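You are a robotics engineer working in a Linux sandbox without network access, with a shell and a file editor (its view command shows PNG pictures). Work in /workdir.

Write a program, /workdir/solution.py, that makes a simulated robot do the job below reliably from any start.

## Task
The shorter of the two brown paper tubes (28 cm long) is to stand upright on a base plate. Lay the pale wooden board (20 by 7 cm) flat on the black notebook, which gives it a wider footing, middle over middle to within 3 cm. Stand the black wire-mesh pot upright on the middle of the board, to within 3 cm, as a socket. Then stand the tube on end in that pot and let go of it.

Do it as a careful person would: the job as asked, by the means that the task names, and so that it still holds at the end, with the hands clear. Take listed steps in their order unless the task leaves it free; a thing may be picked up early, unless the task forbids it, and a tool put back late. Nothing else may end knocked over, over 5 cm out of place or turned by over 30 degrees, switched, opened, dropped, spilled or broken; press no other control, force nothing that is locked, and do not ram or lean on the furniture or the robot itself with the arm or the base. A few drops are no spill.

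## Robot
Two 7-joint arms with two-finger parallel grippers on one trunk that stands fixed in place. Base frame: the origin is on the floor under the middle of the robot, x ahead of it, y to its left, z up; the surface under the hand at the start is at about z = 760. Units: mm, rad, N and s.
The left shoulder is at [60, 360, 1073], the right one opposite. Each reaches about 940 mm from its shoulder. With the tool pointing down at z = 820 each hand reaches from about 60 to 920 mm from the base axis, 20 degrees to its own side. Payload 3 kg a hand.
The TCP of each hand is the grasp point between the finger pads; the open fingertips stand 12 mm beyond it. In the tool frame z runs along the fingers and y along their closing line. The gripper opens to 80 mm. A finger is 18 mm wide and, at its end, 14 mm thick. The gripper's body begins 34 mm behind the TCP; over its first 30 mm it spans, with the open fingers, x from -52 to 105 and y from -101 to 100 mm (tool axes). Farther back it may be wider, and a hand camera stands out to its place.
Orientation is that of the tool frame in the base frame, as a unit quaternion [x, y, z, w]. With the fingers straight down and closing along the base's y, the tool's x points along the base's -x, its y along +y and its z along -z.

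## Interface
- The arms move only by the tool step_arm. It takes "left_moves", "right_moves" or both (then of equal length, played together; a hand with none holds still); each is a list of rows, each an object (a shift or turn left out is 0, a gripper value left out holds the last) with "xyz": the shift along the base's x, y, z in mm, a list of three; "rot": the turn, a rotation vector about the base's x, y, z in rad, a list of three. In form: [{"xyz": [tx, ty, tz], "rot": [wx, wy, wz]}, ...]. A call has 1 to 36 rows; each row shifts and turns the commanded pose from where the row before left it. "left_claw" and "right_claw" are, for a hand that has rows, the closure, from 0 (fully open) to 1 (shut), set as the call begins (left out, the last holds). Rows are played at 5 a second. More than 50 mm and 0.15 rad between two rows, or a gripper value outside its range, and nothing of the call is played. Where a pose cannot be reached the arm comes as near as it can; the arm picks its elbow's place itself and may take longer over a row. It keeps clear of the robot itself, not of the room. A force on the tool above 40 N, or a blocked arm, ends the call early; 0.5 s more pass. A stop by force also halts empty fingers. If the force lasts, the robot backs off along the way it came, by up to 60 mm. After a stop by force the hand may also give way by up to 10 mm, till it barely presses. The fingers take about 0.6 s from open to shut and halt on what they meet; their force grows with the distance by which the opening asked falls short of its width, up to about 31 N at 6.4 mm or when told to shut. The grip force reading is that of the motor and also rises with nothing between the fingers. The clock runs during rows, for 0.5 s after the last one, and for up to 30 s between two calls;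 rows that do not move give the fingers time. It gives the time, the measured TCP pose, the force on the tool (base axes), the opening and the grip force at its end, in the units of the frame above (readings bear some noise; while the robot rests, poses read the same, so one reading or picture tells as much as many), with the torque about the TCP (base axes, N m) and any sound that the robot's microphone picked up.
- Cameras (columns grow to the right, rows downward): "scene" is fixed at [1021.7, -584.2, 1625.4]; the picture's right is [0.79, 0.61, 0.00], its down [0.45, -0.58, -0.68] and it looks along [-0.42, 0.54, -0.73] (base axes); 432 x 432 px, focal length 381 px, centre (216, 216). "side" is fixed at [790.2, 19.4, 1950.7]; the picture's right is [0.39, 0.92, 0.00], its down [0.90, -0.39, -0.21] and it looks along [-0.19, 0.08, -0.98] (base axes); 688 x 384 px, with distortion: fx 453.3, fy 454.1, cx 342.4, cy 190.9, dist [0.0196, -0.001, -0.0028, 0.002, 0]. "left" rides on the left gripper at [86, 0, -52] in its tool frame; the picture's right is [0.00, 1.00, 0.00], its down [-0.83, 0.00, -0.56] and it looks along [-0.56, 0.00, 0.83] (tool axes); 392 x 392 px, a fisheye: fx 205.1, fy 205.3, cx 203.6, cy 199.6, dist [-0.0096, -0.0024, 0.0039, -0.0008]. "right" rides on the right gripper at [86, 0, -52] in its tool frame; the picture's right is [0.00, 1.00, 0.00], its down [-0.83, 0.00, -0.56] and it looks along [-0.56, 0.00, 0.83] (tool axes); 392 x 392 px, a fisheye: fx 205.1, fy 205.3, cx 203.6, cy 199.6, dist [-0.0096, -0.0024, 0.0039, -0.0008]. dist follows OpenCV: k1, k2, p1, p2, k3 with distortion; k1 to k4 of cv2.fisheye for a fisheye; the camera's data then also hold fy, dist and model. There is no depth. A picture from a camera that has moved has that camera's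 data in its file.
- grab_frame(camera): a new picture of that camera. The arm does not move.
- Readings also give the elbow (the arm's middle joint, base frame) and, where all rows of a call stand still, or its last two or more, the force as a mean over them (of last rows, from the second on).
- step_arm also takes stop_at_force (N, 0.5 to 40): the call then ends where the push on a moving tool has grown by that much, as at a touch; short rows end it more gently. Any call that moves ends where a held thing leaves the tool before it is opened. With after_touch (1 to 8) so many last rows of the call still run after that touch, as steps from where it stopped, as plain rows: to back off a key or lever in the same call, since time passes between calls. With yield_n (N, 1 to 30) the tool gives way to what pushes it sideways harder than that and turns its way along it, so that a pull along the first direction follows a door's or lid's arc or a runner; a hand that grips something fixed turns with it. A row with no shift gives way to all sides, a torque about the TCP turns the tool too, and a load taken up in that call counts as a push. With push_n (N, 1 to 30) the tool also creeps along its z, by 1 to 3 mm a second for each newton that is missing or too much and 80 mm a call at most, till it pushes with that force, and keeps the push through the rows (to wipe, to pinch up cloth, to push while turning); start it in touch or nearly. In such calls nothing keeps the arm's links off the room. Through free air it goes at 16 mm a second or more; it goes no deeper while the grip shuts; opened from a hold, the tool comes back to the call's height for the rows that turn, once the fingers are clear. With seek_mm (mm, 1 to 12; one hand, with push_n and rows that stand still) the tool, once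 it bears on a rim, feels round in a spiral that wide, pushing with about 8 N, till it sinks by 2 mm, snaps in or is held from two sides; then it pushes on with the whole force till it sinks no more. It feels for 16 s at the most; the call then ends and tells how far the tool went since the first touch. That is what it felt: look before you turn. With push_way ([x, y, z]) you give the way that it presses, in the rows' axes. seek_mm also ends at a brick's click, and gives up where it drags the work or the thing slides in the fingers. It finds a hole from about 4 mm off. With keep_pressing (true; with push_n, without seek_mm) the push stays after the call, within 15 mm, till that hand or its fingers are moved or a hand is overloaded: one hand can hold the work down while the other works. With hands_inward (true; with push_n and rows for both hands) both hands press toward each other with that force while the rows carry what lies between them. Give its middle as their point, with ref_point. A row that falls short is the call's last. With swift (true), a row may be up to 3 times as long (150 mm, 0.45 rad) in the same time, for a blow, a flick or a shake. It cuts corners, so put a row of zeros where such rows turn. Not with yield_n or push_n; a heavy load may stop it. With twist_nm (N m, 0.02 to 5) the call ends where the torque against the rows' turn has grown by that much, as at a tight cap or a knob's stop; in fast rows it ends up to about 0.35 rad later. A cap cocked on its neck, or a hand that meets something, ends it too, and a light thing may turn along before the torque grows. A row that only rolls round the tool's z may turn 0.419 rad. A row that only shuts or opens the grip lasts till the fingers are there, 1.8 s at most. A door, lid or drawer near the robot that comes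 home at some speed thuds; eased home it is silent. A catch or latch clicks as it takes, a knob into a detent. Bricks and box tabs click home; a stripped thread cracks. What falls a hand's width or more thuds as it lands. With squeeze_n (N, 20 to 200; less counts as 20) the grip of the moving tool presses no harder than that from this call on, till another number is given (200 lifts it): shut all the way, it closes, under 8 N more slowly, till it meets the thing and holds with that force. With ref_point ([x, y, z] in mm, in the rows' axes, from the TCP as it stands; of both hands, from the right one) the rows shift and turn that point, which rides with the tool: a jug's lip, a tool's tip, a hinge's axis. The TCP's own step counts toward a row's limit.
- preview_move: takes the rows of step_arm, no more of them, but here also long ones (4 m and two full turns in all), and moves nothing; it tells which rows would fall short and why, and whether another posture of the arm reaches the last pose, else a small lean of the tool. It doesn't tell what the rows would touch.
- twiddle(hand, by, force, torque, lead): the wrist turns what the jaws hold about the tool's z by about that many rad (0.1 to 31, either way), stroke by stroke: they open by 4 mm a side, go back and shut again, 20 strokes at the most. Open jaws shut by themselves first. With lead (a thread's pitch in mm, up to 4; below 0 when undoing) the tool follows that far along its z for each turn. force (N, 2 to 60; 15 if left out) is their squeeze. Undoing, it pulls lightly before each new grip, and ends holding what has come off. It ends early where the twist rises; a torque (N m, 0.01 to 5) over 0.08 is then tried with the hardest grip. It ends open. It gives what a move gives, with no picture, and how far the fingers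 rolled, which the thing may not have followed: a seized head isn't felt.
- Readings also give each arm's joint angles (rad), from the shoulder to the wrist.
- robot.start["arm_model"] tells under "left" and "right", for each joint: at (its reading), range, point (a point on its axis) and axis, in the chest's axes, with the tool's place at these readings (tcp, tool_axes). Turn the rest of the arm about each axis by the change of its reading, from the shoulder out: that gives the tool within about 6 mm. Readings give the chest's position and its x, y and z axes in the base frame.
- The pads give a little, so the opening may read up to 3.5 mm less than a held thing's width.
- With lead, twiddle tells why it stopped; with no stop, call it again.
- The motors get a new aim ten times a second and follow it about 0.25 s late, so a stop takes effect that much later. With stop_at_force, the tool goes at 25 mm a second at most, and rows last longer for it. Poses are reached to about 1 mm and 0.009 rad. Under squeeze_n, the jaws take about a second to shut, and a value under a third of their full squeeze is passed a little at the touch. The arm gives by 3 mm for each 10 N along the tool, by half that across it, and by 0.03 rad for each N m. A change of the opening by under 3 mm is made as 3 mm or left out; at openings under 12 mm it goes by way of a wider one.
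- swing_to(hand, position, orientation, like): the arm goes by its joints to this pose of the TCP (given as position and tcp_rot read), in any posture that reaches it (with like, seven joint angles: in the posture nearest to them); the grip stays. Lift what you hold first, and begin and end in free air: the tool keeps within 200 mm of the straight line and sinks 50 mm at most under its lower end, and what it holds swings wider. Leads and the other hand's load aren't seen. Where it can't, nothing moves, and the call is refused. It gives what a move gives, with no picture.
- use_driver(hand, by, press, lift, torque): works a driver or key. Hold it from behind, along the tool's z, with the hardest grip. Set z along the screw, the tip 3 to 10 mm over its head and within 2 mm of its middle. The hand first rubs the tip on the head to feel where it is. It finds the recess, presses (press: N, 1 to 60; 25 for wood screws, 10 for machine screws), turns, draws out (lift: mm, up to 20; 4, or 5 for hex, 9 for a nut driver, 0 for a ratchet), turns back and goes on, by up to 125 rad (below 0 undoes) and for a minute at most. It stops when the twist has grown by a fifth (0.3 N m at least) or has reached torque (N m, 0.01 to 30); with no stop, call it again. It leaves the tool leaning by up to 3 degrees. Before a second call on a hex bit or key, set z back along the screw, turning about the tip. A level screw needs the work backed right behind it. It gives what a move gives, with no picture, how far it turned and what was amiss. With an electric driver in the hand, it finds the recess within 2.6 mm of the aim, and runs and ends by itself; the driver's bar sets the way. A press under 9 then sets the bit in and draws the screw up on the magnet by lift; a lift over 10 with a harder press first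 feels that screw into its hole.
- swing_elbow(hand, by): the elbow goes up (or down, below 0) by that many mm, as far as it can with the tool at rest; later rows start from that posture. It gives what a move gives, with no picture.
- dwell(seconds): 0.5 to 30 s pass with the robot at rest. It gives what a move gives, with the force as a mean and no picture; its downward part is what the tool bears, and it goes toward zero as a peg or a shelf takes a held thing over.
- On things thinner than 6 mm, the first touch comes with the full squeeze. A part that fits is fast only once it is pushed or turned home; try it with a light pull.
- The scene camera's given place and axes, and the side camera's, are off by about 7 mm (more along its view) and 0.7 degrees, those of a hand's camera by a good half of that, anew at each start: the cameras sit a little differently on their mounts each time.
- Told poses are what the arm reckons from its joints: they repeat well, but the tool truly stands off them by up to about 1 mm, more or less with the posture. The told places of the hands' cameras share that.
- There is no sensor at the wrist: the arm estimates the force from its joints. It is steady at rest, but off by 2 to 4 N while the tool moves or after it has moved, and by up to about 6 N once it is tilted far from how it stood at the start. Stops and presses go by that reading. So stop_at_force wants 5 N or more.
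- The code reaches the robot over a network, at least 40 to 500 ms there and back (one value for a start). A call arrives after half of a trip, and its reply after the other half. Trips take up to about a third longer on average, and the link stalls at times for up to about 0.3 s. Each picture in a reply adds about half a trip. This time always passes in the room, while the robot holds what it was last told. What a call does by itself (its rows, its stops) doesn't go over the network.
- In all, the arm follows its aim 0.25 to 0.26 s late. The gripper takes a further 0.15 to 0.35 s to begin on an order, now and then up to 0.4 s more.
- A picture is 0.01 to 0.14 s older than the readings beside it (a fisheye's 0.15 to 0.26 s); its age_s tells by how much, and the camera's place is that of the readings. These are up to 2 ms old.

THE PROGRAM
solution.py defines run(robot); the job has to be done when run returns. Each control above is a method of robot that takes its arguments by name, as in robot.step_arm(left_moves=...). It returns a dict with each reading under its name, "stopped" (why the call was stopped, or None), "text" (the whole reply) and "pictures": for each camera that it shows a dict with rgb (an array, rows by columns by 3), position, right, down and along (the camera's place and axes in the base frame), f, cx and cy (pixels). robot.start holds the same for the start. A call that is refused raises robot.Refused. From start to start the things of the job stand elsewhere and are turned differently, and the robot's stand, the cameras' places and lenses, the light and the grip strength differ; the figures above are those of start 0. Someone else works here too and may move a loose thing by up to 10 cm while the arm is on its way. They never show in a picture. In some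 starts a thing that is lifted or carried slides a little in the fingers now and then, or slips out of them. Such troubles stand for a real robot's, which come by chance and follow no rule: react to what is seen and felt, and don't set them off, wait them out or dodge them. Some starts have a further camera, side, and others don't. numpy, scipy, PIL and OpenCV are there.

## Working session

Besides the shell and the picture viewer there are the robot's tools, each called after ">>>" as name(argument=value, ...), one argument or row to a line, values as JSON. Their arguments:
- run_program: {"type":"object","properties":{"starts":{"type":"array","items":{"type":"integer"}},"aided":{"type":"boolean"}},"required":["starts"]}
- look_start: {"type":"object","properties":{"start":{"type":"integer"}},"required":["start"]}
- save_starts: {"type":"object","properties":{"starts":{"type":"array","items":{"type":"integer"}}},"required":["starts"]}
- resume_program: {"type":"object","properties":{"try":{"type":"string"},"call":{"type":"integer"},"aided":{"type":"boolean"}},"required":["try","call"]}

Start 0 reads:
time: 0.0
left_position: [523.6, 244.3, 1091.8]
left_tcp_rot: [-0.001, 1.0, 0.0, 0.0]
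left_contact_force: [0.0, 0.0, 0.0]
left_wrist_torque: [0.0, 0.0, 0.0]
left_opening: 80.0
left_finger_force: 0.1
left_joint angles: [0.136, -0.225, 0.103, 2.265, 0.026, 1.101, 0.225]
left_elbow: [67.9, 350.0, 1398.9]
right_position: [547.2, -174.7, 1072.0]
right_tcp_rot: [0.0, 1.0, 0.0, 0.0]
right_contact_force: [0.0, 0.0, 0.0]
right_wrist_torque: [0.0, 0.0, 0.0]
right_opening: 80.0
right_finger_force: 0.1
right_joint angles: [0.274, -0.077, 0.087, 2.157, 0.007, 1.061, 0.358]
right_elbow: [113.9, -337.0, 1393.8]
chest position: [-0.0, -0.1, 1072.9]
chest axes: [[1.0, 0.0004, 0.0], [-0.0004, 1.0, 0.0], [0.0, 0.0, 1.0]]
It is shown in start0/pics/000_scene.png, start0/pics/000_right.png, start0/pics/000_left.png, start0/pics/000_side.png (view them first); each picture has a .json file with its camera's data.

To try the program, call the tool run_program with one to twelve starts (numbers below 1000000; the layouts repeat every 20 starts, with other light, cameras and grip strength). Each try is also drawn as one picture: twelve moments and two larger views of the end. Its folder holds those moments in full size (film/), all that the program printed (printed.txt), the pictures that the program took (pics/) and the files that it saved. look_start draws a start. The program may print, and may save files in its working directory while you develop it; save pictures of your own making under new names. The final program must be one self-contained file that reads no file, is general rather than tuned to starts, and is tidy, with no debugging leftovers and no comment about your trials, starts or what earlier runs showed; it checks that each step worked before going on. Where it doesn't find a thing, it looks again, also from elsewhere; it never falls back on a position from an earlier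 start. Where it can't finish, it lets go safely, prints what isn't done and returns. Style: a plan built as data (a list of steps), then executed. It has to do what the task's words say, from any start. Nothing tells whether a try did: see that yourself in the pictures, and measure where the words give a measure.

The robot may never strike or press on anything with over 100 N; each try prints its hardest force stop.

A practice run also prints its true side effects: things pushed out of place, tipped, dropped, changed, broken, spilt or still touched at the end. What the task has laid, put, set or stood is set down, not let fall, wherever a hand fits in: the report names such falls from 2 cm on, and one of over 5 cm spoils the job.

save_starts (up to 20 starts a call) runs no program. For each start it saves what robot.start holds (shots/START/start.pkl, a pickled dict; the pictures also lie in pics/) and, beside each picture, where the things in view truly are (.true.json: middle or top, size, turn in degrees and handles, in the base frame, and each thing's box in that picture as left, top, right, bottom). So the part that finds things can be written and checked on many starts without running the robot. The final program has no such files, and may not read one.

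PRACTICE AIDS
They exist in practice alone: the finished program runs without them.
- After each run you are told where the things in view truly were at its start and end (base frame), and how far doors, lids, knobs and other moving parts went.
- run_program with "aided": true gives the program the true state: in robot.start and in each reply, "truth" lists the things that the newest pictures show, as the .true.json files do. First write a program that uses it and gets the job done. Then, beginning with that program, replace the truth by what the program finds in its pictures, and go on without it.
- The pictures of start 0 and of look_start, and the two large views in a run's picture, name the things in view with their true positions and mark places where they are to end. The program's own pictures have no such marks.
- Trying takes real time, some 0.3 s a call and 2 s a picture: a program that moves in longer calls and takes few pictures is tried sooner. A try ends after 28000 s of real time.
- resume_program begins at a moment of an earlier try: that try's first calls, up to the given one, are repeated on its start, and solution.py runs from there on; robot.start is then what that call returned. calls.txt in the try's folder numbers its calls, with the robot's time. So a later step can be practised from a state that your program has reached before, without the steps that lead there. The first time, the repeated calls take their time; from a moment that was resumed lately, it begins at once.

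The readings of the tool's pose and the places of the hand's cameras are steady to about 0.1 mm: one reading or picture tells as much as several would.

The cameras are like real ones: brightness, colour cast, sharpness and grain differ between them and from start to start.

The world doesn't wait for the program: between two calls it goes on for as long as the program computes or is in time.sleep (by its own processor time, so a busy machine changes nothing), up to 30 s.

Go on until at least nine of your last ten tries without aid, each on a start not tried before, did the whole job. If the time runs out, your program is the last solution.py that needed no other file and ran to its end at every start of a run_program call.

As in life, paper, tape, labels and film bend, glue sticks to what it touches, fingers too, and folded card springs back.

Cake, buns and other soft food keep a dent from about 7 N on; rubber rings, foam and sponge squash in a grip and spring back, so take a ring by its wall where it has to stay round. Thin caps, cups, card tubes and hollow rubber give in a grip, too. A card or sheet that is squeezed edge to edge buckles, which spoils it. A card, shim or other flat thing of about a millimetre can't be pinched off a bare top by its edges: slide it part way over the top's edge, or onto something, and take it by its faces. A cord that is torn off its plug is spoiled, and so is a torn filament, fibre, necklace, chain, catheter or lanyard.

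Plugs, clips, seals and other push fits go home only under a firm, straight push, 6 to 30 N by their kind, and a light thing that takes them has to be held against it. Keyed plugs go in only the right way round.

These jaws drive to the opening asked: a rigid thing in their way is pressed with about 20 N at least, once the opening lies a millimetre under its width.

```bash
cd /workdir && ls -laR . | head -50 && cat start0/pics/*.json && nproc && python3 -c "import cv2, scipy, numpy; print(cv2.__version__, scipy.__version__, numpy.__version__)"; pip list 2>/dev/null
```

```text
.:
total 16
drwxr-xr-x  4 agent agent 4096 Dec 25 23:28 .
drwxr-xr-x 22 root  root  4096 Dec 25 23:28 ..
drwxr-xr-x  2 agent agent 4096 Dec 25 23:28 pics
drwxr-xr-x  3 agent agent 4096 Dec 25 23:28 start0

./pics:
total 8
drwxr-xr-x 2 agent agent 4096 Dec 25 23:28 .
drwxr-xr-x 4 agent agent 4096 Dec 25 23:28 ..

./start0:
total 12
drwxr-xr-x 3 agent agent 4096 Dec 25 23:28 .
drwxr-xr-x 4 agent agent 4096 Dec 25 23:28 ..
drwxr-xr-x 2 agent agent 4096 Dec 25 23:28 pics

./start0/pics:
total 1172
drwxr-xr-x 2 agent agent   4096 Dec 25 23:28 .
drwxr-xr-x 3 agent agent   4096 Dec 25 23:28 ..
-rw-r--r-- 1 agent agent    273 Jan  1  1970 000_left.json
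-rw-r--r-- 1 agent agent 236184 Jan  1  1970 000_left.png
-rw-r--r-- 1 agent agent    269 Jan  1  1970 000_right.json
-rw-r--r-- 1 agent agent 211169 Jan  1  1970 000_right.png
-rw-r--r-- 1 agent agent    193 Jan  1  1970 000_scene.json
-rw-r--r-- 1 agent agent 311174 Jan  1  1970 000_scene.png
-rw-r--r-- 1 agent agent    270 Jan  1  1970 000_side.json
-rw-r--r-- 1 agent agent 411683 Jan  1  1970 000_side.png
{"position": [437.2, 244.8, 1143.7], "right": [-0.0004, 1.0, -0.0021], "down": [0.8271, 0.0015, 0.5621], "along": [0.5622, -0.0014, -0.8271], "f": 205.1, "cx": 203.6, "cy": 199.6, "fy": 205.3, "dist": [-0.0096, -0.0024, 0.0039, -0.0008], "model": "fisheye", "age_s": 0.182}{"position": [460.8, -174.7, 1124.5], "right": [0.0002, 1.0, -0.002], "down": [0.827, 0.001, 0.5624], "along": [0.5624, -0.0018, -0.827], "f": 205.1, "cx": 203.6, "cy": 199.6, "fy": 205.3, "dist": [-0.0096, -0.0024, 0.0039, -0.0008], "model": "fisheye", "age_s": 0.248}{"position": [1021.7, -584.2, 1625.4], "right": [0.7895, 0.6138, 0.0], "down": [0.45, -0.5788, -0.68], "along": [-0.4174, 0.5368, -0.7332], "f": 380.6, "cx": 216.0, "cy": 216.0, "age_s": 0.015}{"position": [790.2, 19.4, 1950.7], "right": [0.3943, 0.919, 0.0], "down": [0.8993, -0.3858, -0.2061], "along": [-0.1894, 0.0812, -0.9785], "f": 453.3, "cx": 342.4, "cy": 190.9, "fy": 454.1, "dist": [0.0196, -0.001, -0.0028, 0.002, 0], "model": "radial", "age_s": 0.033}2
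4.12.0 1.16.1 2.3.5
```

View /workdir/start0/pics/000_scene.png

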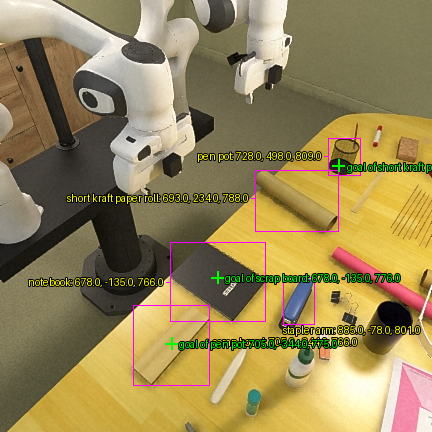

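View /workdir/start0/pics/000_right.png

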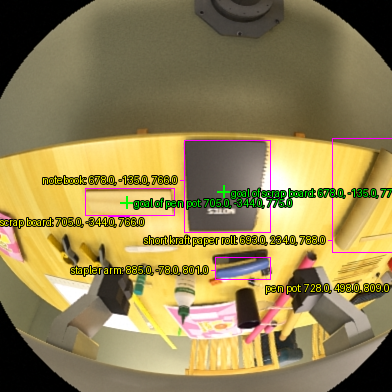

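View /workdir/start0/pics/000_left.png

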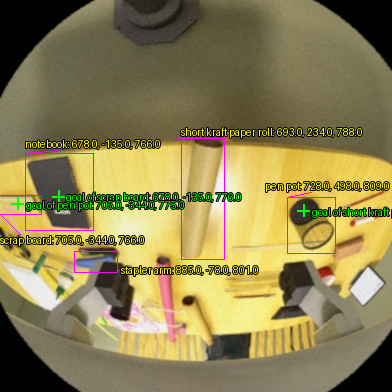

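View /workdir/start0/pics/000_side.png

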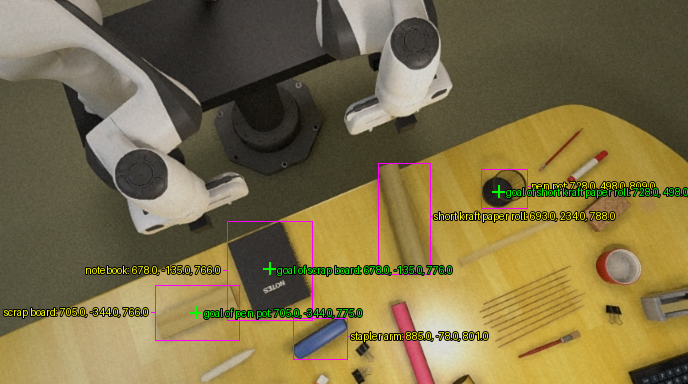

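>>> save_starts(
  starts=[0,1,2,3,4,5,6,7,8,9,10,11,12,13,14,15,16,17,18,19],
)

```text
shots/0: start.pkl, pics/000_scene.true.json, pics/000_right.true.json, pics/000_left.true.json, pics/000_side.true.json
shots/1: start.pkl, pics/000_scene.true.json, pics/000_right.true.json, pics/000_left.true.json, pics/000_side.true.json
shots/2: start.pkl, pics/000_scene.true.json, pics/000_right.true.json, pics/000_left.true.json, pics/000_side.true.json
shots/3: start.pkl, pics/000_scene.true.json, pics/000_right.true.json, pics/000_left.true.json, pics/000_side.true.json
shots/4: start.pkl, pics/000_scene.true.json, pics/000_right.true.json, pics/000_left.true.json, pics/000_side.true.json
shots/5: start.pkl, pics/000_scene.true.json, pics/000_right.true.json, pics/000_left.true.json, pics/000_side.true.json
shots/6: start.pkl, pics/000_scene.true.json, pics/000_right.true.json, pics/000_left.true.json, pics/000_side.true.json
shots/7: start.pkl, pics/000_scene.true.json, pics/000_right.true.json, pics/000_left.true.json, pics/000_side.true.json
shots/8: start.pkl, pics/000_scene.true.json, pics/000_right.true.json, pics/000_left.true.json, pics/000_side.true.json
shots/9: start.pkl, pics/000_scene.true.json, pics/000_right.true.json, pics/000_left.true.json, pics/000_side.true.json
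shots/10: start.pkl, pics/000_scene.true.json, pics/000_right.true.json, pics/000_left.true.json, pics/000_side.true.json
shots/11: start.pkl, pics/000_scene.true.json, pics/000_right.true.json, pics/000_left.true.json, pics/000_side.true.json
shots/12: start.pkl, pics/000_scene.true.json, pics/000_right.true.json, pics/000_left.true.json, pics/000_side.true.json
shots/13: start.pkl, pics/000_scene.true.json, pics/000_right.true.json, pics/000_left.true.json, pics/000_side.true.json
shots/14: start.pkl, pics/000_scene.true.json, pics/000_right.true.json, pics/000_left.true.json, pics/000_side.true.json
shots/15: start.pkl, pics/000_scene.true.json, pics/000_right.true.json, pics/000_left.true.json, pics/000_side.true.json
shots/16: start.pkl, pics/000_scene.true.json, pics/000_right.true.json, pics/000_left.true.json, pics/000_side.true.json
shots/17: start.pkl, pics/000_scene.true.json, pics/000_right.true.json, pics/000_left.true.json, pics/000_side.true.json
shots/18: start.pkl, pics/000_scene.true.json, pics/000_right.true.json, pics/000_left.true.json, pics/000_side.true.json
shots/19: start.pkl, pics/000_scene.true.json, pics/000_right.true.json, pics/000_left.true.json, pics/000_side.true.json
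```

```bash
cd /workdir && ls -R shots/0 && cat shots/0/pics/000_scene.true.json && echo && cat shots/0/pics/000_left.true.json && python3 -c "
import pickle
s=pickle.load(open('shots/0/start.pkl','rb'))
for k,v in s.items():
    if k=='pictures':
        for c,p in v.items(): print(c,{a:(b.shape if a=='rgb' else b) for a,b in p.items()})
    else: print(k,repr(v))
"; python3 --version; python3 -c "import torch" ; python3 -c "import sklearn"; python3 -c "import matplotlib"; python3 -c "import skimage"; python3 -c "import mujoco"; free -g; which gcc g++ cc
```

```text
shots/0:
pics
start.pkl

shots/0/pics:
000_left.json
000_left.png
000_left.true.json
000_right.json
000_right.png
000_right.true.json
000_scene.json
000_scene.png
000_scene.true.json
000_side.json
000_side.png
000_side.true.json
{"time_s": 0.0, "things": [{"name": "scrap board", "centre": [705.0, -344.0, 766.0], "size": [200.0, 60.0, 12.0], "yaw": 90.0, "tilt": 0, "foot_top_z": [760.0, 772.0], "box": [133, 305, 209, 385]}, {"name": "notebook", "centre": [678.0, -135.0, 766.0], "size": [155.0, 210.0, 13.0], "yaw": -90.0, "tilt": 0, "foot_top_z": [760.0, 773.0], "box": [170, 242, 265, 321]}, {"name": "pen pot", "centre": [728.0, 498.0, 809.0], "size": [80.0, 80.0, 98.0], "yaw": 172.0, "tilt": 0, "foot_top_z": [760.0, 858.0], "box": [328, 138, 360, 175]}, {"name": "short kraft paper roll", "centre": [693.0, 234.0, 788.0], "size": [283.0, 56.0, 56.0], "yaw": 172.0, "tilt": 0, "foot_top_z": [760.0, 816.0], "box": [255, 170, 338, 231]}, {"name": "stapler arm", "centre": [885.0, -78.0, 801.0], "handles": [[891.0, -119.0, 816.0]], "moves": "turns", "axis": [0.99, 0.14, 0.0], "pivot": [877.0, -21.0, 784.0], "now": -0.0, "shut_open": [0.0, 9.0], "box": [283, 277, 314, 324]}]}
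{"time_s": 0.0, "things": [{"name": "scrap board", "centre": [705.0, -344.0, 766.0], "size": [200.0, 60.0, 12.0], "yaw": 90.0, "tilt": 0, "foot_top_z": [760.0, 772.0], "box": [-1, 195, 41, 214]}, {"name": "notebook", "centre": [678.0, -135.0, 766.0], "size": [155.0, 210.0, 13.0], "yaw": -90.0, "tilt": 0, "foot_top_z": [760.0, 773.0], "box": [25, 153, 93, 230]}, {"name": "pen pot", "centre": [728.0, 498.0, 809.0], "size": [80.0, 80.0, 98.0], "yaw": 172.0, "tilt": 0, "foot_top_z": [760.0, 858.0], "box": [287, 197, 335, 253]}, {"name": "short kraft paper roll", "centre": [693.0, 234.0, 788.0], "size": [283.0, 56.0, 56.0], "yaw": 172.0, "tilt": 0, "foot_top_z": [760.0, 816.0], "box": [181, 138, 224, 259]}, {"name": "stapler arm", "centre": [885.0, -78.0, 801.0], "handles": [[891.0, -119.0, 816.0]], "moves": "turns", "axis": [0.99, 0.14, 0.0], "pivot": [877.0, -21.0, 784.0], "now": -0.0, "shut_open": [0.0, 9.0], "box": [74, 251, 117, 272]}]}stopped None
text 'time: 0.0\nleft_position: [523.6, 244.3, 1091.8]\nleft_tcp_rot: [-0.001, 1.0, 0.0, 0.0]\nleft_contact_force: [0.0, 0.0, 0.0]\nleft_wrist_torque: [0.0, 0.0, 0.0]\nleft_opening: 80.0\nleft_finger_force: 0.1\nleft_joint angles: [0.136, -0.225, 0.103, 2.265, 0.026, 1.101, 0.225]\nleft_elbow: [67.9, 350.0, 1398.9]\nright_position: [547.2, -174.7, 1072.0]\nright_tcp_rot: [0.0, 1.0, 0.0, 0.0]\nright_contact_force: [0.0, 0.0, 0.0]\nright_wrist_torque: [0.0, 0.0, 0.0]\nright_opening: 80.0\nright_finger_force: 0.1\nright_joint angles: [0.274, -0.077, 0.087, 2.157, 0.007, 1.061, 0.358]\nright_elbow: [113.9, -337.0, 1393.8]\nchest position: [-0.0, -0.1, 1072.9]\nchest axes: [[1.0, 0.0004, 0.0], [-0.0004, 1.0, 0.0], [0.0, 0.0, 1.0]]'
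time 0.0
left_position [523.6, 244.3, 1091.8]
left_tcp_rot [-0.001, 1.0, 0.0, 0.0]
left_contact_force [0.0, 0.0, 0.0]
left_wrist_torque [0.0, 0.0, 0.0]
left_opening 80.0
left_finger_force 0.1
left_joint angles [0.136, -0.225, 0.103, 2.265, 0.026, 1.101, 0.225]
left_elbow [67.9, 350.0, 1398.9]
right_position [547.2, -174.7, 1072.0]
right_tcp_rot [0.0, 1.0, 0.0, 0.0]
right_contact_force [0.0, 0.0, 0.0]
right_wrist_torque [0.0, 0.0, 0.0]
right_opening 80.0
right_finger_force 0.1
right_joint angles [0.274, -0.077, 0.087, 2.157, 0.007, 1.061, 0.358]
right_elbow [113.9, -337.0, 1393.8]
chest position [-0.0, -0.1, 1072.9]
chest axes [[1.0, 0.0004, 0.0], [-0.0004, 1.0, 0.0], [0.0, 0.0, 1.0]]
scene {'position': array([1021.7, -584.2, 1625.4]), 'right': array([0.7895, 0.6138, 0.    ]), 'down': array([ 0.45  , -0.5788, -0.68  ]), 'along': array([-0.4174,  0.5368, -0.7332]), 'f': 380.6, 'cx': 216.0, 'cy': 216.0, 'age_s': 0.015, 'rgb': (432, 432, 3)}
right {'position': array([ 460.8, -174.7, 1124.5]), 'right': array([ 2.e-04,  1.e+00, -2.e-03]), 'down': array([0.827 , 0.001 , 0.5624]), 'along': array([ 0.5624, -0.0018, -0.827 ]), 'f': 205.1, 'cx': 203.6, 'cy': 199.6, 'fy': 205.3, 'dist': array([-0.0096, -0.0024,  0.0039, -0.0008]), 'model': 'fisheye', 'age_s': 0.248, 'rgb': (392, 392, 3)}
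left {'position': array([ 437.2,  244.8, 1143.7]), 'right': array([-4.0e-04,  1.0e+00, -2.1e-03]), 'down': array([0.8271, 0.0015, 0.5621]), 'along': array([ 0.5622, -0.0014, -0.8271]), 'f': 205.1, 'cx': 203.6, 'cy': 199.6, 'fy': 205.3, 'dist': array([-0.0096, -0.0024,  0.0039, -0.0008]), 'model': 'fisheye', 'age_s': 0.182, 'rgb': (392, 392, 3)}
side {'position': array([ 790.2,   19.4, 1950.7]), 'right': array([0.3943, 0.919 , 0.    ]), 'down': array([ 0.8993, -0.3858, -0.2061]), 'along': array([-0.1894,  0.0812, -0.9785]), 'f': 453.3, 'cx': 342.4, 'cy': 190.9, 'fy': 454.1, 'dist': array([ 0.0196, -0.001 , -0.0028,  0.002 ,  0.    ]), 'model': 'radial', 'age_s': 0.033, 'rgb': (384, 688, 3)}
arm_model {'left': {'at': [0.13526, -0.22515, 0.10332, 2.26474, 0.02583, 1.10095, 0.22515], 'range': [[-2.86234, 2.86234], [-1.72788, 1.72788], [-2.86234, 2.86234], [0.10472, 3.03687], [-2.86234, 2.86234], [-0.57596, 3.12414], [-3.64774, 2.07694]], 'point': [[60.0, 360.0, 0.0], [60.0, 360.0, 0.0], [-9.9, 369.5, 308.0], [68.2, 350.3, 326.3], [437.9, 263.7, 226.0], [437.9, 263.7, 226.0], [523.7, 244.1, 119.0]], 'axis': [[0.0, 0.0, -1.0], [0.1349, 0.9909, 0.0], [0.2212, -0.0301, -0.9748], [0.2339, 0.972, 0.023], [-0.8693, 0.1984, 0.4528], [0.2225, 0.9749, 0.0], [0.0001, 0.0, 1.0]], 'slides': [False, False, False, False, False, False, False], 'tcp': [523.7, 244.1, 19.0], 'tool_axes': [[-1.0, -0.0008, 0.0001], [-0.0008, 1.0, 0.0], [-0.0001, 0.0, -1.0]]}, 'right': {'at': [0.27419, -0.07732, 0.08709, 2.15775, 0.0075, 1.06116, 0.35692], 'range': [[-2.86234, 2.86234], [-1.72788, 1.72788], [-2.86234, 2.86234], [0.10472, 3.03687], [-2.86234, 2.86234], [-0.57596, 3.12414], [-3.64774, 2.07694]], 'point': [[60.0, -360.0, 0.0], [60.0, -360.0, 0.0], [36.5, -366.6, 315.1], [113.4, -337.5, 321.4], [464.9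, -205.6, 206.0], [464.9, -205.6, 206.0], [547.4, -174.9, 99.0]], 'axis': [[0.0, 0.0, 1.0], [-0.2707, 0.9627, 0.0], [-0.0744, -0.0209, 0.997], [-0.3532, 0.9355, -0.0067], [0.8177, 0.3052, -0.488], [-0.3497, 0.9368, -0.0001], [0.0, -0.0001, -1.0]], 'slides': [False, False, False, False, False, False, False], 'tcp': [547.4, -174.9, -1.0], 'tool_axes': [[-1.0, -0.0004, 0.0001], [-0.0004, 1.0, -0.0001], [0.0, -0.0001, -1.0]]}}
Python 3.13.15
               total        used        free      shared  buff/cache   available
Mem:               3           0           3           0           0           3
Swap:              0           0           0Traceback (most recent call last):
  File "<string>", line 1, in <module>
    import torch
ModuleNotFoundError: No module named 'torch'
Traceback (most recent call last):
  File "<string>", line 1, in <module>
    import sklearn
ModuleNotFoundError: No module named 'sklearn'
Traceback (most recent call last):
  File "<string>", line 1, in <module>
    import matplotlib
ModuleNotFoundError: No module named 'matplotlib'
Traceback (most recent call last):
  File "<string>", line 1, in <module>
    import skimage
ModuleNotFoundError: No module named 'skimage'
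which: no gcc in (/usr/local/sbin:/usr/local/bin:/usr/sbin:/usr/bin:/sbin:/bin)
which: no g++ in (/usr/local/sbin:/usr/local/bin:/usr/sbin:/usr/bin:/sbin:/bin)
which: no cc in (/usr/local/sbin:/usr/local/bin:/usr/sbin:/usr/bin:/sbin:/bin)
```

```bash
cd /workdir && mkdir -p dev view && cat > dev/summ.py <<'E'
import pickle, json, glob, sys, numpy as np
for s in map(int,sys.argv[1:]):
    st=pickle.load(open(f'shots/{s}/start.pkl','rb'))
    T={}
    for f in glob.glob(f'shots/{s}/pics/*.true.json'):
        for t in json.load(open(f))['things']: T[t['name']]=t
    print(s,[k for k in st if isinstance(st[k],dict) and 'rgb' in st[k]], st['left_position'],st['right_position'],st['chest position'], st['scene']['position'], st['scene']['rgb'].shape, st['left']['rgb'].shape,st['left']['f'],st['left'].get('model'))
    for n,t in T.items():
        if 'size' in t: print('    ',n,t['centre'],t['size'],t['yaw'],t['tilt'],t['foot_top_z'])
        else: print('    ',n,t['centre'])
E
python3 dev/summ.py $(seq 0 19)
python3 - <<'E'
import pickle, cv2, numpy as np
for g in range(0,20,4):
    ims=[]
    for s in range(g,g+4):
        st=pickle.load(open(f'/workdir/shots/{s}/start.pkl','rb'))
        im=cv2.resize(st['scene']['rgb'][:,:,::-1],(800,800),interpolation=cv2.INTER_CUBIC)
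        cv2.putText(im,str(s),(10,30),0,1,(0,0,255),2)
        ims.append(im)
    cv2.imwrite(f'/workdir/view/scene{g}.png',np.vstack([np.hstack(ims[:2]),np.hstack(ims[2:])]))
E
```

```text
Traceback (most recent call last):
  File "/workdir/dev/summ.py", line 7, in <module>
    print(s,[k for k in st if isinstance(st[k],dict) and 'rgb' in st[k]], st['left_position'],st['right_position'],st['chest position'], st['scene']['position'], st['scene']['rgb'].shape, st['left']['rgb'].shape,st['left']['f'],st['left'].get('model'))
                                                                                                                                         ~~^^^^^^^^^
KeyError: 'scene'
Traceback (most recent call last):
  File "<stdin>", line 6, in <module>
KeyError: 'scene'
```

```bash
cd /workdir && cat > dev/summ.py <<'E'
import pickle, json, glob, sys, numpy as np
for s in map(int,sys.argv[1:]):
    st=pickle.load(open(f'shots/{s}/start.pkl','rb'))
    T={}
    for f in glob.glob(f'shots/{s}/pics/*.true.json'):
        for t in json.load(open(f))['things']: T[t['name']]=t
    P=st['pictures']
    print(s,list(P), st['left_position'],st['right_position'],st['chest position'], P['scene']['position'], P['scene']['rgb'].shape, P['left']['rgb'].shape,P['left']['f'],P['left'].get('model'))
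    for n,t in T.items():
        if 'size' in t: print('    ',n,t['centre'],t['size'],t['yaw'],t['tilt'],t['foot_top_z'])
        else: print('    ',n,t['centre'])
E
python3 dev/summ.py $(seq 0 19)
python3 - <<'E'
import pickle, cv2, numpy as np
for g in range(0,20,4):
    ims=[]
    for s in range(g,g+4):
        st=pickle.load(open(f'/workdir/shots/{s}/start.pkl','rb'))['pictures']
        im=cv2.resize(st['scene']['rgb'][:,:,::-1],(800,800),interpolation=cv2.INTER_CUBIC)
        cv2.putText(im,str(s),(10,30),0,1,(0,0,255),2)
        ims.append(im)
    cv2.imwrite(f'/workdir/view/scene{g}.png',np.vstack([np.hstack(ims[:2]),np.hstack(ims[2:])]))
E
```

```text
0 ['scene', 'right', 'left', 'side'] [523.6, 244.3, 1091.8] [547.2, -174.7, 1072.0] [-0.0, -0.1, 1072.9] [1021.7 -584.2 1625.4] (432, 432, 3) (392, 392, 3) 205.1 fisheye
     scrap board [705.0, -344.0, 766.0] [200.0, 60.0, 12.0] 90.0 0 [760.0, 772.0]
     notebook [678.0, -135.0, 766.0] [155.0, 210.0, 13.0] -90.0 0 [760.0, 773.0]
     pen pot [728.0, 498.0, 809.0] [80.0, 80.0, 98.0] 172.0 0 [760.0, 858.0]
     short kraft paper roll [693.0, 234.0, 788.0] [283.0, 56.0, 56.0] 172.0 0 [760.0, 816.0]
     stapler arm [885.0, -78.0, 801.0]
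1 ['scene', 'right', 'left', 'side'] [532.8, 282.8, 1112.4] [605.3, -192.4, 1164.2] [0.1, -0.1, 1073.1] [ 792.4  679.1 1577.2] (432, 432, 3) (392, 392, 3) 205.1 fisheye
     scrap board [763.0, -301.0, 766.0] [200.0, 60.0, 12.0] 90.0 0 [760.0, 772.0]
     notebook [705.0, 12.0, 766.0] [155.0, 210.0, 13.0] -41.0 0 [760.0, 773.0]
     pen pot [780.0, 360.0, 809.0] [80.0, 80.0, 98.0] 25.0 0 [760.0, 858.0]
     short kraft paper roll [790.0, 190.0, 788.0] [283.0, 56.0, 56.0] -180.0 0 [760.0, 816.0]
2 ['scene', 'right', 'left', 'side'] [496.9, 271.6, 1082.9] [636.6, -279.2, 1116.1] [0.0, -0.0, 1073.0] [ 850.5  666.8 1628.9] (432, 432, 3) (392, 392, 3) 205.1 fisheye
     scrap board [644.0, -365.0, 766.0] [200.0, 60.0, 12.0] 90.0 0 [760.0, 772.0]
     notebook [680.0, -35.0, 766.0] [155.0, 210.0, 13.0] -66.0 0 [760.0, 773.0]
     pen pot [604.0, 408.0, 809.0] [80.0, 80.0, 98.0] -71.0 0 [760.0, 858.0]
     short kraft paper roll [790.0, 190.0, 788.0] [283.0, 56.0, 56.0] -180.0 0 [760.0, 816.0]
     glue stick cap [935.0, -350.0, 842.0] [26.0, 25.0, 24.0] -70.0 0 [830.0, 854.0]
     glue nozzle cap [975.0, -230.0, 896.0] [30.0, 30.0, 46.0] -110.0 0 [873.0, 919.0]
     bone folder [855.0, -315.0, 763.0] [150.0, 22.0, 7.0] 96.0 4 [759.0, 768.0]
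     glue stick [935.0, -350.0, 804.0] [25.0, 25.0, 89.0] -70.0 0 [760.0, 849.0]
     stapler arm [885.0, -79.0, 801.0]
3 ['scene', 'right', 'left', 'side'] [437.5, 275.4, 1175.5] [648.6, -176.3, 1126.8] [-0.0, -0.0, 1073.0] [1095.2 -586.8 1653.6] (432, 432, 3) (392, 392, 3) 205.1 fisheye
     scrap board [841.0, -358.0, 766.0] [200.0, 60.0, 12.0] 90.0 0 [760.0, 772.0]
     notebook [782.0, -9.0, 766.0] [155.0, 210.0, 13.0] 170.0 0 [760.0, 773.0]
     pen pot [711.0, 455.0, 809.0] [80.0, 80.0, 98.0] 100.0 0 [760.0, 858.0]
     short kraft paper roll [840.0, 190.0, 788.0] [283.0, 56.0, 56.0] -180.0 0 [760.0, 816.0]
     stapler arm [935.0, -78.0, 801.0]
     glue nozzle cap [1025.0, -230.0, 896.0] [30.0, 30.0, 46.0] -110.0 0 [873.0, 919.0]
4 ['scene', 'right', 'left', 'side'] [572.5, 164.0, 1123.7] [579.0, -310.3, 1173.1] [-0.0, 0.1, 1073.0] [ 907.8  643.7 1528.5] (432, 432, 3) (392, 392, 3) 205.1 fisheye
     scrap board [841.0, -410.0, 766.0] [200.0, 60.0, 12.0] 90.0 0 [760.0, 772.0]
     notebook [716.0, -106.0, 766.0] [155.0, 210.0, 13.0] 140.0 0 [760.0, 773.0]
     pen pot [772.0, 280.0, 809.0] [80.0, 80.0, 98.0] -119.0 0 [760.0, 858.0]
     short kraft paper roll [840.0, 140.0, 788.0] [283.0, 56.0, 56.0] -180.0 0 [760.0, 816.0]
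5 ['scene', 'right', 'left', 'side'] [564.0, 284.7, 1117.2] [622.9, -253.3, 1120.5] [-0.1, -0.0, 1072.9] [ 974.7 -739.6 1447.4] (432, 432, 3) (392, 392, 3) 205.1 fisheye
     scrap board [701.0, -333.0, 766.0] [200.0, 60.0, 12.0] 90.0 0 [760.0, 772.0]
     notebook [713.0, -5.0, 766.0] [155.0, 210.0, 13.0] -176.0 0 [760.0, 773.0]
     pen pot [677.0, 364.0, 809.0] [80.0, 80.0, 98.0] 86.0 0 [760.0, 858.0]
     short kraft paper roll [846.0, 340.0, 788.0] [283.0, 56.0, 56.0] -88.0 0 [760.0, 816.0]
6 ['scene', 'right', 'left', 'side'] [517.3, 174.4, 1170.7] [635.7, -217.7, 1084.1] [-0.1, 0.0, 1073.0] [1228.8 -387.  1564.6] (432, 432, 3) (392, 392, 3) 205.1 fisheye
     scrap board [670.0, -321.0, 766.0] [200.0, 60.0, 12.0] 90.0 0 [760.0, 772.0]
     notebook [695.0, -68.0, 766.0] [155.0, 210.0, 13.0] -153.0 0 [760.0, 773.0]
     pen pot [721.0, 297.0, 809.0] [80.0, 80.0, 98.0] -62.0 0 [760.0, 858.0]
     short kraft paper roll [790.0, 190.0, 788.0] [283.0, 56.0, 56.0] -180.0 0 [760.0, 816.0]
     glue nozzle cap [975.0, -230.0, 896.0] [30.0, 30.0, 46.0] -110.0 0 [873.0, 919.0]
     stapler arm [885.0, -79.0, 801.0]
     bone folder [855.0, -315.0, 763.0] [150.0, 22.0, 7.0] 96.0 4 [759.0, 768.0]
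     glue stick cap [935.0, -350.0, 842.0] [26.0, 25.0, 24.0] -70.0 0 [830.0, 854.0]
     stapler [885.0, -80.0, 776.0] [150.0, 38.0, 32.0] 98.0 0 [760.0, 792.0]
     glue stick [935.0, -350.0, 804.0] [25.0, 25.0, 89.0] -70.0 0 [760.0, 849.0]
     white glue bottle [975.0, -230.0, 823.0] [58.0, 40.0, 126.0] -110.0 0 [760.0, 886.0]
7 ['scene', 'right', 'left', 'side'] [542.5, 329.1, 1071.3] [679.7, -146.5, 1171.8] [-0.1, -0.2, 1073.1] [1030.9 -342.3 1680.2] (432, 432, 3) (392, 392, 3) 205.1 fisheye
     scrap board [595.0, -234.0, 766.0] [200.0, 60.0, 12.0] 90.0 0 [760.0, 772.0]
     notebook [636.0, 65.0, 766.0] [155.0, 210.0, 13.0] 89.0 0 [760.0, 773.0]
     pen pot [680.0, 507.0, 809.0] [80.0, 80.0, 98.0] -57.0 0 [760.0, 858.0]
     short kraft paper roll [740.0, 190.0, 788.0] [283.0, 56.0, 56.0] -180.0 0 [760.0, 816.0]
     glue nozzle cap [925.0, -230.0, 896.0] [30.0, 30.0, 46.0] -110.0 0 [873.0, 919.0]
     stapler arm [835.0, -79.0, 801.0]
     spare slat [805.0, 470.0, 762.0] [292.0, 20.0, 3.0] 91.0 0 [760.0, 763.0]
     glue stick cap [885.0, -350.0, 842.0] [26.0, 25.0, 24.0] -70.0 0 [830.0, 854.0]
     stapler [835.0, -80.0, 776.0] [150.0, 38.0, 32.0] 98.0 0 [760.0, 792.0]
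     white glue bottle [925.0, -230.0, 823.0] [58.0, 40.0, 126.0] -110.0 0 [760.0, 886.0]
8 ['scene', 'right', 'left', 'side'] [450.2, 308.5, 1134.9] [577.9, -186.2, 1083.7] [-0.1, 0.0, 1072.9] [ 720.9  662.9 1700.2] (432, 432, 3) (392, 392, 3) 205.1 fisheye
     scrap board [591.0, -282.0, 766.0] [200.0, 60.0, 12.0] 90.0 0 [760.0, 772.0]
     notebook [723.0, -14.0, 766.0] [155.0, 210.0, 13.0] -30.0 0 [760.0, 773.0]
     pen pot [653.0, 476.0, 809.0] [80.0, 80.0, 98.0] 170.0 0 [760.0, 858.0]
     short kraft paper roll [778.0, 289.0, 788.0] [283.0, 56.0, 56.0] 17.0 0 [760.0, 816.0]
     bone folder [855.0, -265.0, 763.0] [150.0, 22.0, 7.0] 96.0 4 [759.0, 768.0]
     glue nozzle cap [975.0, -180.0, 896.0] [30.0, 30.0, 46.0] -110.0 0 [873.0, 919.0]
     glue stick cap [935.0, -300.0, 842.0] [26.0, 25.0, 24.0] -70.0 0 [830.0, 854.0]
     stapler arm [885.0, -28.0, 801.0]
9 ['scene', 'right', 'left', 'side'] [538.9, 274.2, 1095.3] [522.9, -203.6, 1117.6] [0.0, -0.1, 1073.1] [1002.1  929.6 1767. ] (432, 432, 3) (392, 392, 3) 205.1 fisheye
     scrap board [662.0, -243.0, 766.0] [200.0, 60.0, 12.0] 90.0 0 [760.0, 772.0]
     notebook [723.0, 28.0, 766.0] [155.0, 210.0, 13.0] -119.0 0 [760.0, 773.0]
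     pen pot [680.0, 361.0, 809.0] [80.0, 80.0, 98.0] -13.0 0 [760.0, 858.0]
     short kraft paper roll [864.0, 254.0, 788.0] [283.0, 56.0, 56.0] -6.0 0 [760.0, 816.0]
10 ['scene', 'right', 'left', 'side'] [512.2, 232.8, 1137.1] [594.7, -304.9, 1157.5] [0.0, -0.1, 1073.0] [ 863.   531.4 1676. ] (432, 432, 3) (392, 392, 3) 205.1 fisheye
     scrap board [628.0, -359.0, 766.0] [200.0, 60.0, 12.0] 90.0 0 [760.0, 772.0]
     notebook [651.0, -21.0, 766.0] [155.0, 210.0, 13.0] 104.0 0 [760.0, 773.0]
     pen pot [713.0, 348.0, 809.0] [80.0, 80.0, 98.0] -153.0 0 [760.0, 858.0]
     short kraft paper roll [790.0, 140.0, 788.0] [283.0, 56.0, 56.0] -180.0 0 [760.0, 816.0]
11 ['scene', 'right', 'left', 'side'] [532.9, 289.5, 1140.9] [602.4, -236.2, 1109.5] [-0.0, -0.2, 1072.9] [ 860.9 -707.2 1699.8] (432, 432, 3) (392, 392, 3) 205.1 fisheye
     scrap board [659.0, -455.0, 766.0] [200.0, 60.0, 12.0] 90.0 0 [760.0, 772.0]
     notebook [742.0, -102.0, 766.0] [155.0, 210.0, 13.0] 103.0 0 [760.0, 773.0]
     pen pot [835.0, 429.0, 809.0] [80.0, 80.0, 98.0] 140.0 0 [760.0, 858.0]
     short kraft paper roll [833.0, 166.0, 788.0] [283.0, 56.0, 56.0] 3.0 0 [760.0, 816.0]
12 ['scene', 'right', 'left', 'side'] [487.1, 258.4, 1080.6] [514.8, -144.7, 1133.5] [-0.0, -0.0, 1073.0] [1358.1 -298.2 1494.4] (432, 432, 3) (392, 392, 3) 205.1 fisheye
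     scrap board [692.0, -329.0, 766.0] [200.0, 60.0, 12.0] 90.0 0 [760.0, 772.0]
     notebook [618.0, 16.0, 766.0] [155.0, 210.0, 13.0] 161.0 0 [760.0, 773.0]
     pen pot [700.0, 436.0, 809.0] [80.0, 80.0, 98.0] -125.0 0 [760.0, 858.0]
     short kraft paper roll [740.0, 190.0, 788.0] [283.0, 56.0, 56.0] -180.0 0 [760.0, 816.0]
13 ['scene', 'right', 'left', 'side'] [507.8, 353.6, 1069.7] [650.5, -151.5, 1088.3] [-0.1, -0.1, 1073.2] [ 1229.7 -1175.4  1983.7] (432, 432, 3) (392, 392, 3) 205.1 fisheye
     scrap board [744.0, -286.0, 766.0] [200.0, 60.0, 12.0] 90.0 0 [760.0, 772.0]
     notebook [731.0, -22.0, 766.0] [155.0, 210.0, 13.0] -10.0 0 [760.0, 773.0]
     pen pot [627.0, 453.0, 809.0] [80.0, 80.0, 98.0] -52.0 0 [760.0, 858.0]
     short kraft paper roll [698.0, 208.0, 788.0] [283.0, 56.0, 56.0] -3.0 0 [760.0, 816.0]
     stapler arm [885.0, -78.0, 801.0]
     glue nozzle cap [975.0, -230.0, 896.0] [30.0, 30.0, 46.0] -110.0 0 [873.0, 919.0]
     stapler [885.0, -80.0, 776.0] [150.0, 38.0, 32.0] 98.0 0 [760.0, 792.0]
     bone folder [855.0, -315.0, 763.0] [150.0, 22.0, 7.0] 96.0 4 [759.0, 768.0]
     glue stick cap [935.0, -350.0, 842.0] [26.0, 25.0, 24.0] -70.0 0 [830.0, 854.0]
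     white glue bottle [975.0, -230.0, 823.0] [58.0, 40.0, 126.0] -110.0 0 [760.0, 886.0]
14 ['scene', 'right', 'left', 'side'] [564.5, 250.5, 1167.3] [623.5, -146.3, 1134.6] [-0.0, -0.1, 1072.9] [1419.3 -208.6 2015.5] (432, 432, 3) (392, 392, 3) 205.1 fisheye
     scrap board [665.0, -320.0, 766.0] [200.0, 60.0, 12.0] 90.0 0 [760.0, 772.0]
     notebook [730.0, -28.0, 766.0] [155.0, 210.0, 13.0] 111.0 0 [760.0, 773.0]
     pen pot [747.0, 473.0, 809.0] [80.0, 80.0, 98.0] -59.0 0 [760.0, 858.0]
     short kraft paper roll [771.0, 167.0, 788.0] [283.0, 56.0, 56.0] 172.0 0 [760.0, 816.0]
15 ['scene', 'right', 'left', 'side'] [525.4, 243.0, 1136.3] [534.3, -207.5, 1133.2] [0.2, -0.2, 1073.0] [ 862.7  794.7 1433.5] (432, 432, 3) (392, 392, 3) 205.1 fisheye
     scrap board [727.0, -351.0, 766.0] [200.0, 60.0, 12.0] 90.0 0 [760.0, 772.0]
     notebook [666.0, -95.0, 766.0] [155.0, 210.0, 13.0] -82.0 0 [760.0, 773.0]
     pen pot [693.0, 387.0, 809.0] [80.0, 80.0, 98.0] -119.0 0 [760.0, 858.0]
     short kraft paper roll [741.0, 140.0, 788.0] [283.0, 56.0, 56.0] -140.0 0 [760.0, 816.0]
16 ['scene', 'right', 'left', 'side'] [569.7, 303.5, 1154.8] [557.1, -235.5, 1155.0] [0.0, 0.2, 1073.1] [1055.6 -413.3 1642.1] (432, 432, 3) (392, 392, 3) 205.1 fisheye
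     scrap board [542.0, -319.0, 766.0] [200.0, 60.0, 12.0] 90.0 0 [760.0, 772.0]
     notebook [623.0, 21.0, 766.0] [155.0, 210.0, 13.0] 71.0 0 [760.0, 773.0]
     pen pot [679.0, 378.0, 809.0] [80.0, 80.0, 98.0] -33.0 0 [760.0, 858.0]
     short kraft paper roll [740.0, 190.0, 788.0] [283.0, 56.0, 56.0] -180.0 0 [760.0, 816.0]
17 ['scene', 'right', 'left', 'side'] [460.5, 291.6, 1138.7] [530.6, -196.5, 1083.9] [0.2, -0.0, 1073.0] [ 897.5  605.4 1596.6] (432, 432, 3) (392, 392, 3) 205.1 fisheye
     scrap board [615.0, -298.0, 766.0] [200.0, 60.0, 12.0] 90.0 0 [760.0, 772.0]
     notebook [608.0, -19.0, 766.0] [155.0, 210.0, 13.0] 59.0 0 [760.0, 773.0]
     pen pot [646.0, 371.0, 809.0] [80.0, 80.0, 98.0] 118.0 0 [760.0, 858.0]
     short kraft paper roll [718.0, 232.0, 788.0] [283.0, 56.0, 56.0] -16.0 0 [760.0, 816.0]
     stapler arm [835.0, -79.0, 801.0]
     glue nozzle cap [925.0, -230.0, 896.0] [30.0, 30.0, 46.0] -110.0 0 [873.0, 919.0]
     bone folder [805.0, -315.0, 763.0] [150.0, 22.0, 7.0] 96.0 4 [759.0, 768.0]
18 ['scene', 'right', 'left', 'side'] [536.1, 298.4, 1177.3] [550.2, -219.3, 1125.8] [0.0, 0.1, 1072.9] [1203.2 -671.4 1420.2] (432, 432, 3) (392, 392, 3) 205.1 fisheye
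     scrap board [688.0, -359.0, 766.0] [200.0, 60.0, 12.0] 90.0 0 [760.0, 772.0]
     notebook [751.0, -93.0, 766.0] [155.0, 210.0, 13.0] -4.0 0 [760.0, 773.0]
     pen pot [775.0, 392.0, 809.0] [80.0, 80.0, 98.0] -156.0 0 [760.0, 858.0]
     short kraft paper roll [840.0, 140.0, 788.0] [283.0, 56.0, 56.0] -180.0 0 [760.0, 816.0]
19 ['scene', 'right', 'left', 'side'] [457.2, 261.3, 1076.2] [596.6, -179.9, 1076.9] [0.1, -0.0, 1073.1] [1391.5 -347.9 1434.9] (432, 432, 3) (392, 392, 3) 205.1 fisheye
     scrap board [703.0, -348.0, 766.0] [200.0, 60.0, 12.0] 90.0 0 [760.0, 772.0]
     notebook [639.0, 13.0, 766.0] [155.0, 210.0, 13.0] -116.0 0 [760.0, 773.0]
     pen pot [676.0, 423.0, 809.0] [80.0, 80.0, 98.0] 96.0 0 [760.0, 858.0]
     short kraft paper roll [740.0, 240.0, 788.0] [283.0, 56.0, 56.0] -180.0 0 [760.0, 816.0]
     glue nozzle cap [925.0, -180.0, 896.0] [30.0, 30.0, 46.0] -110.0 0 [873.0, 919.0]
     bone folder [805.0, -265.0, 763.0] [150.0, 22.0, 7.0] 96.0 4 [759.0, 768.0]
     glue stick cap [885.0, -300.0, 842.0] [26.0, 25.0, 24.0] -70.0 0 [830.0, 854.0]
     stapler arm [835.0, -28.0, 801.0]
     glue stick [885.0, -300.0, 804.0] [25.0, 25.0, 89.0] -70.0 0 [760.0, 849.0]
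     stapler [835.0, -30.0, 776.0] [150.0, 38.0, 32.0] 98.0 0 [760.0, 792.0]
     white glue bottle [925.0, -180.0, 823.0] [58.0, 40.0, 126.0] -110.0 0 [760.0, 886.0]
```

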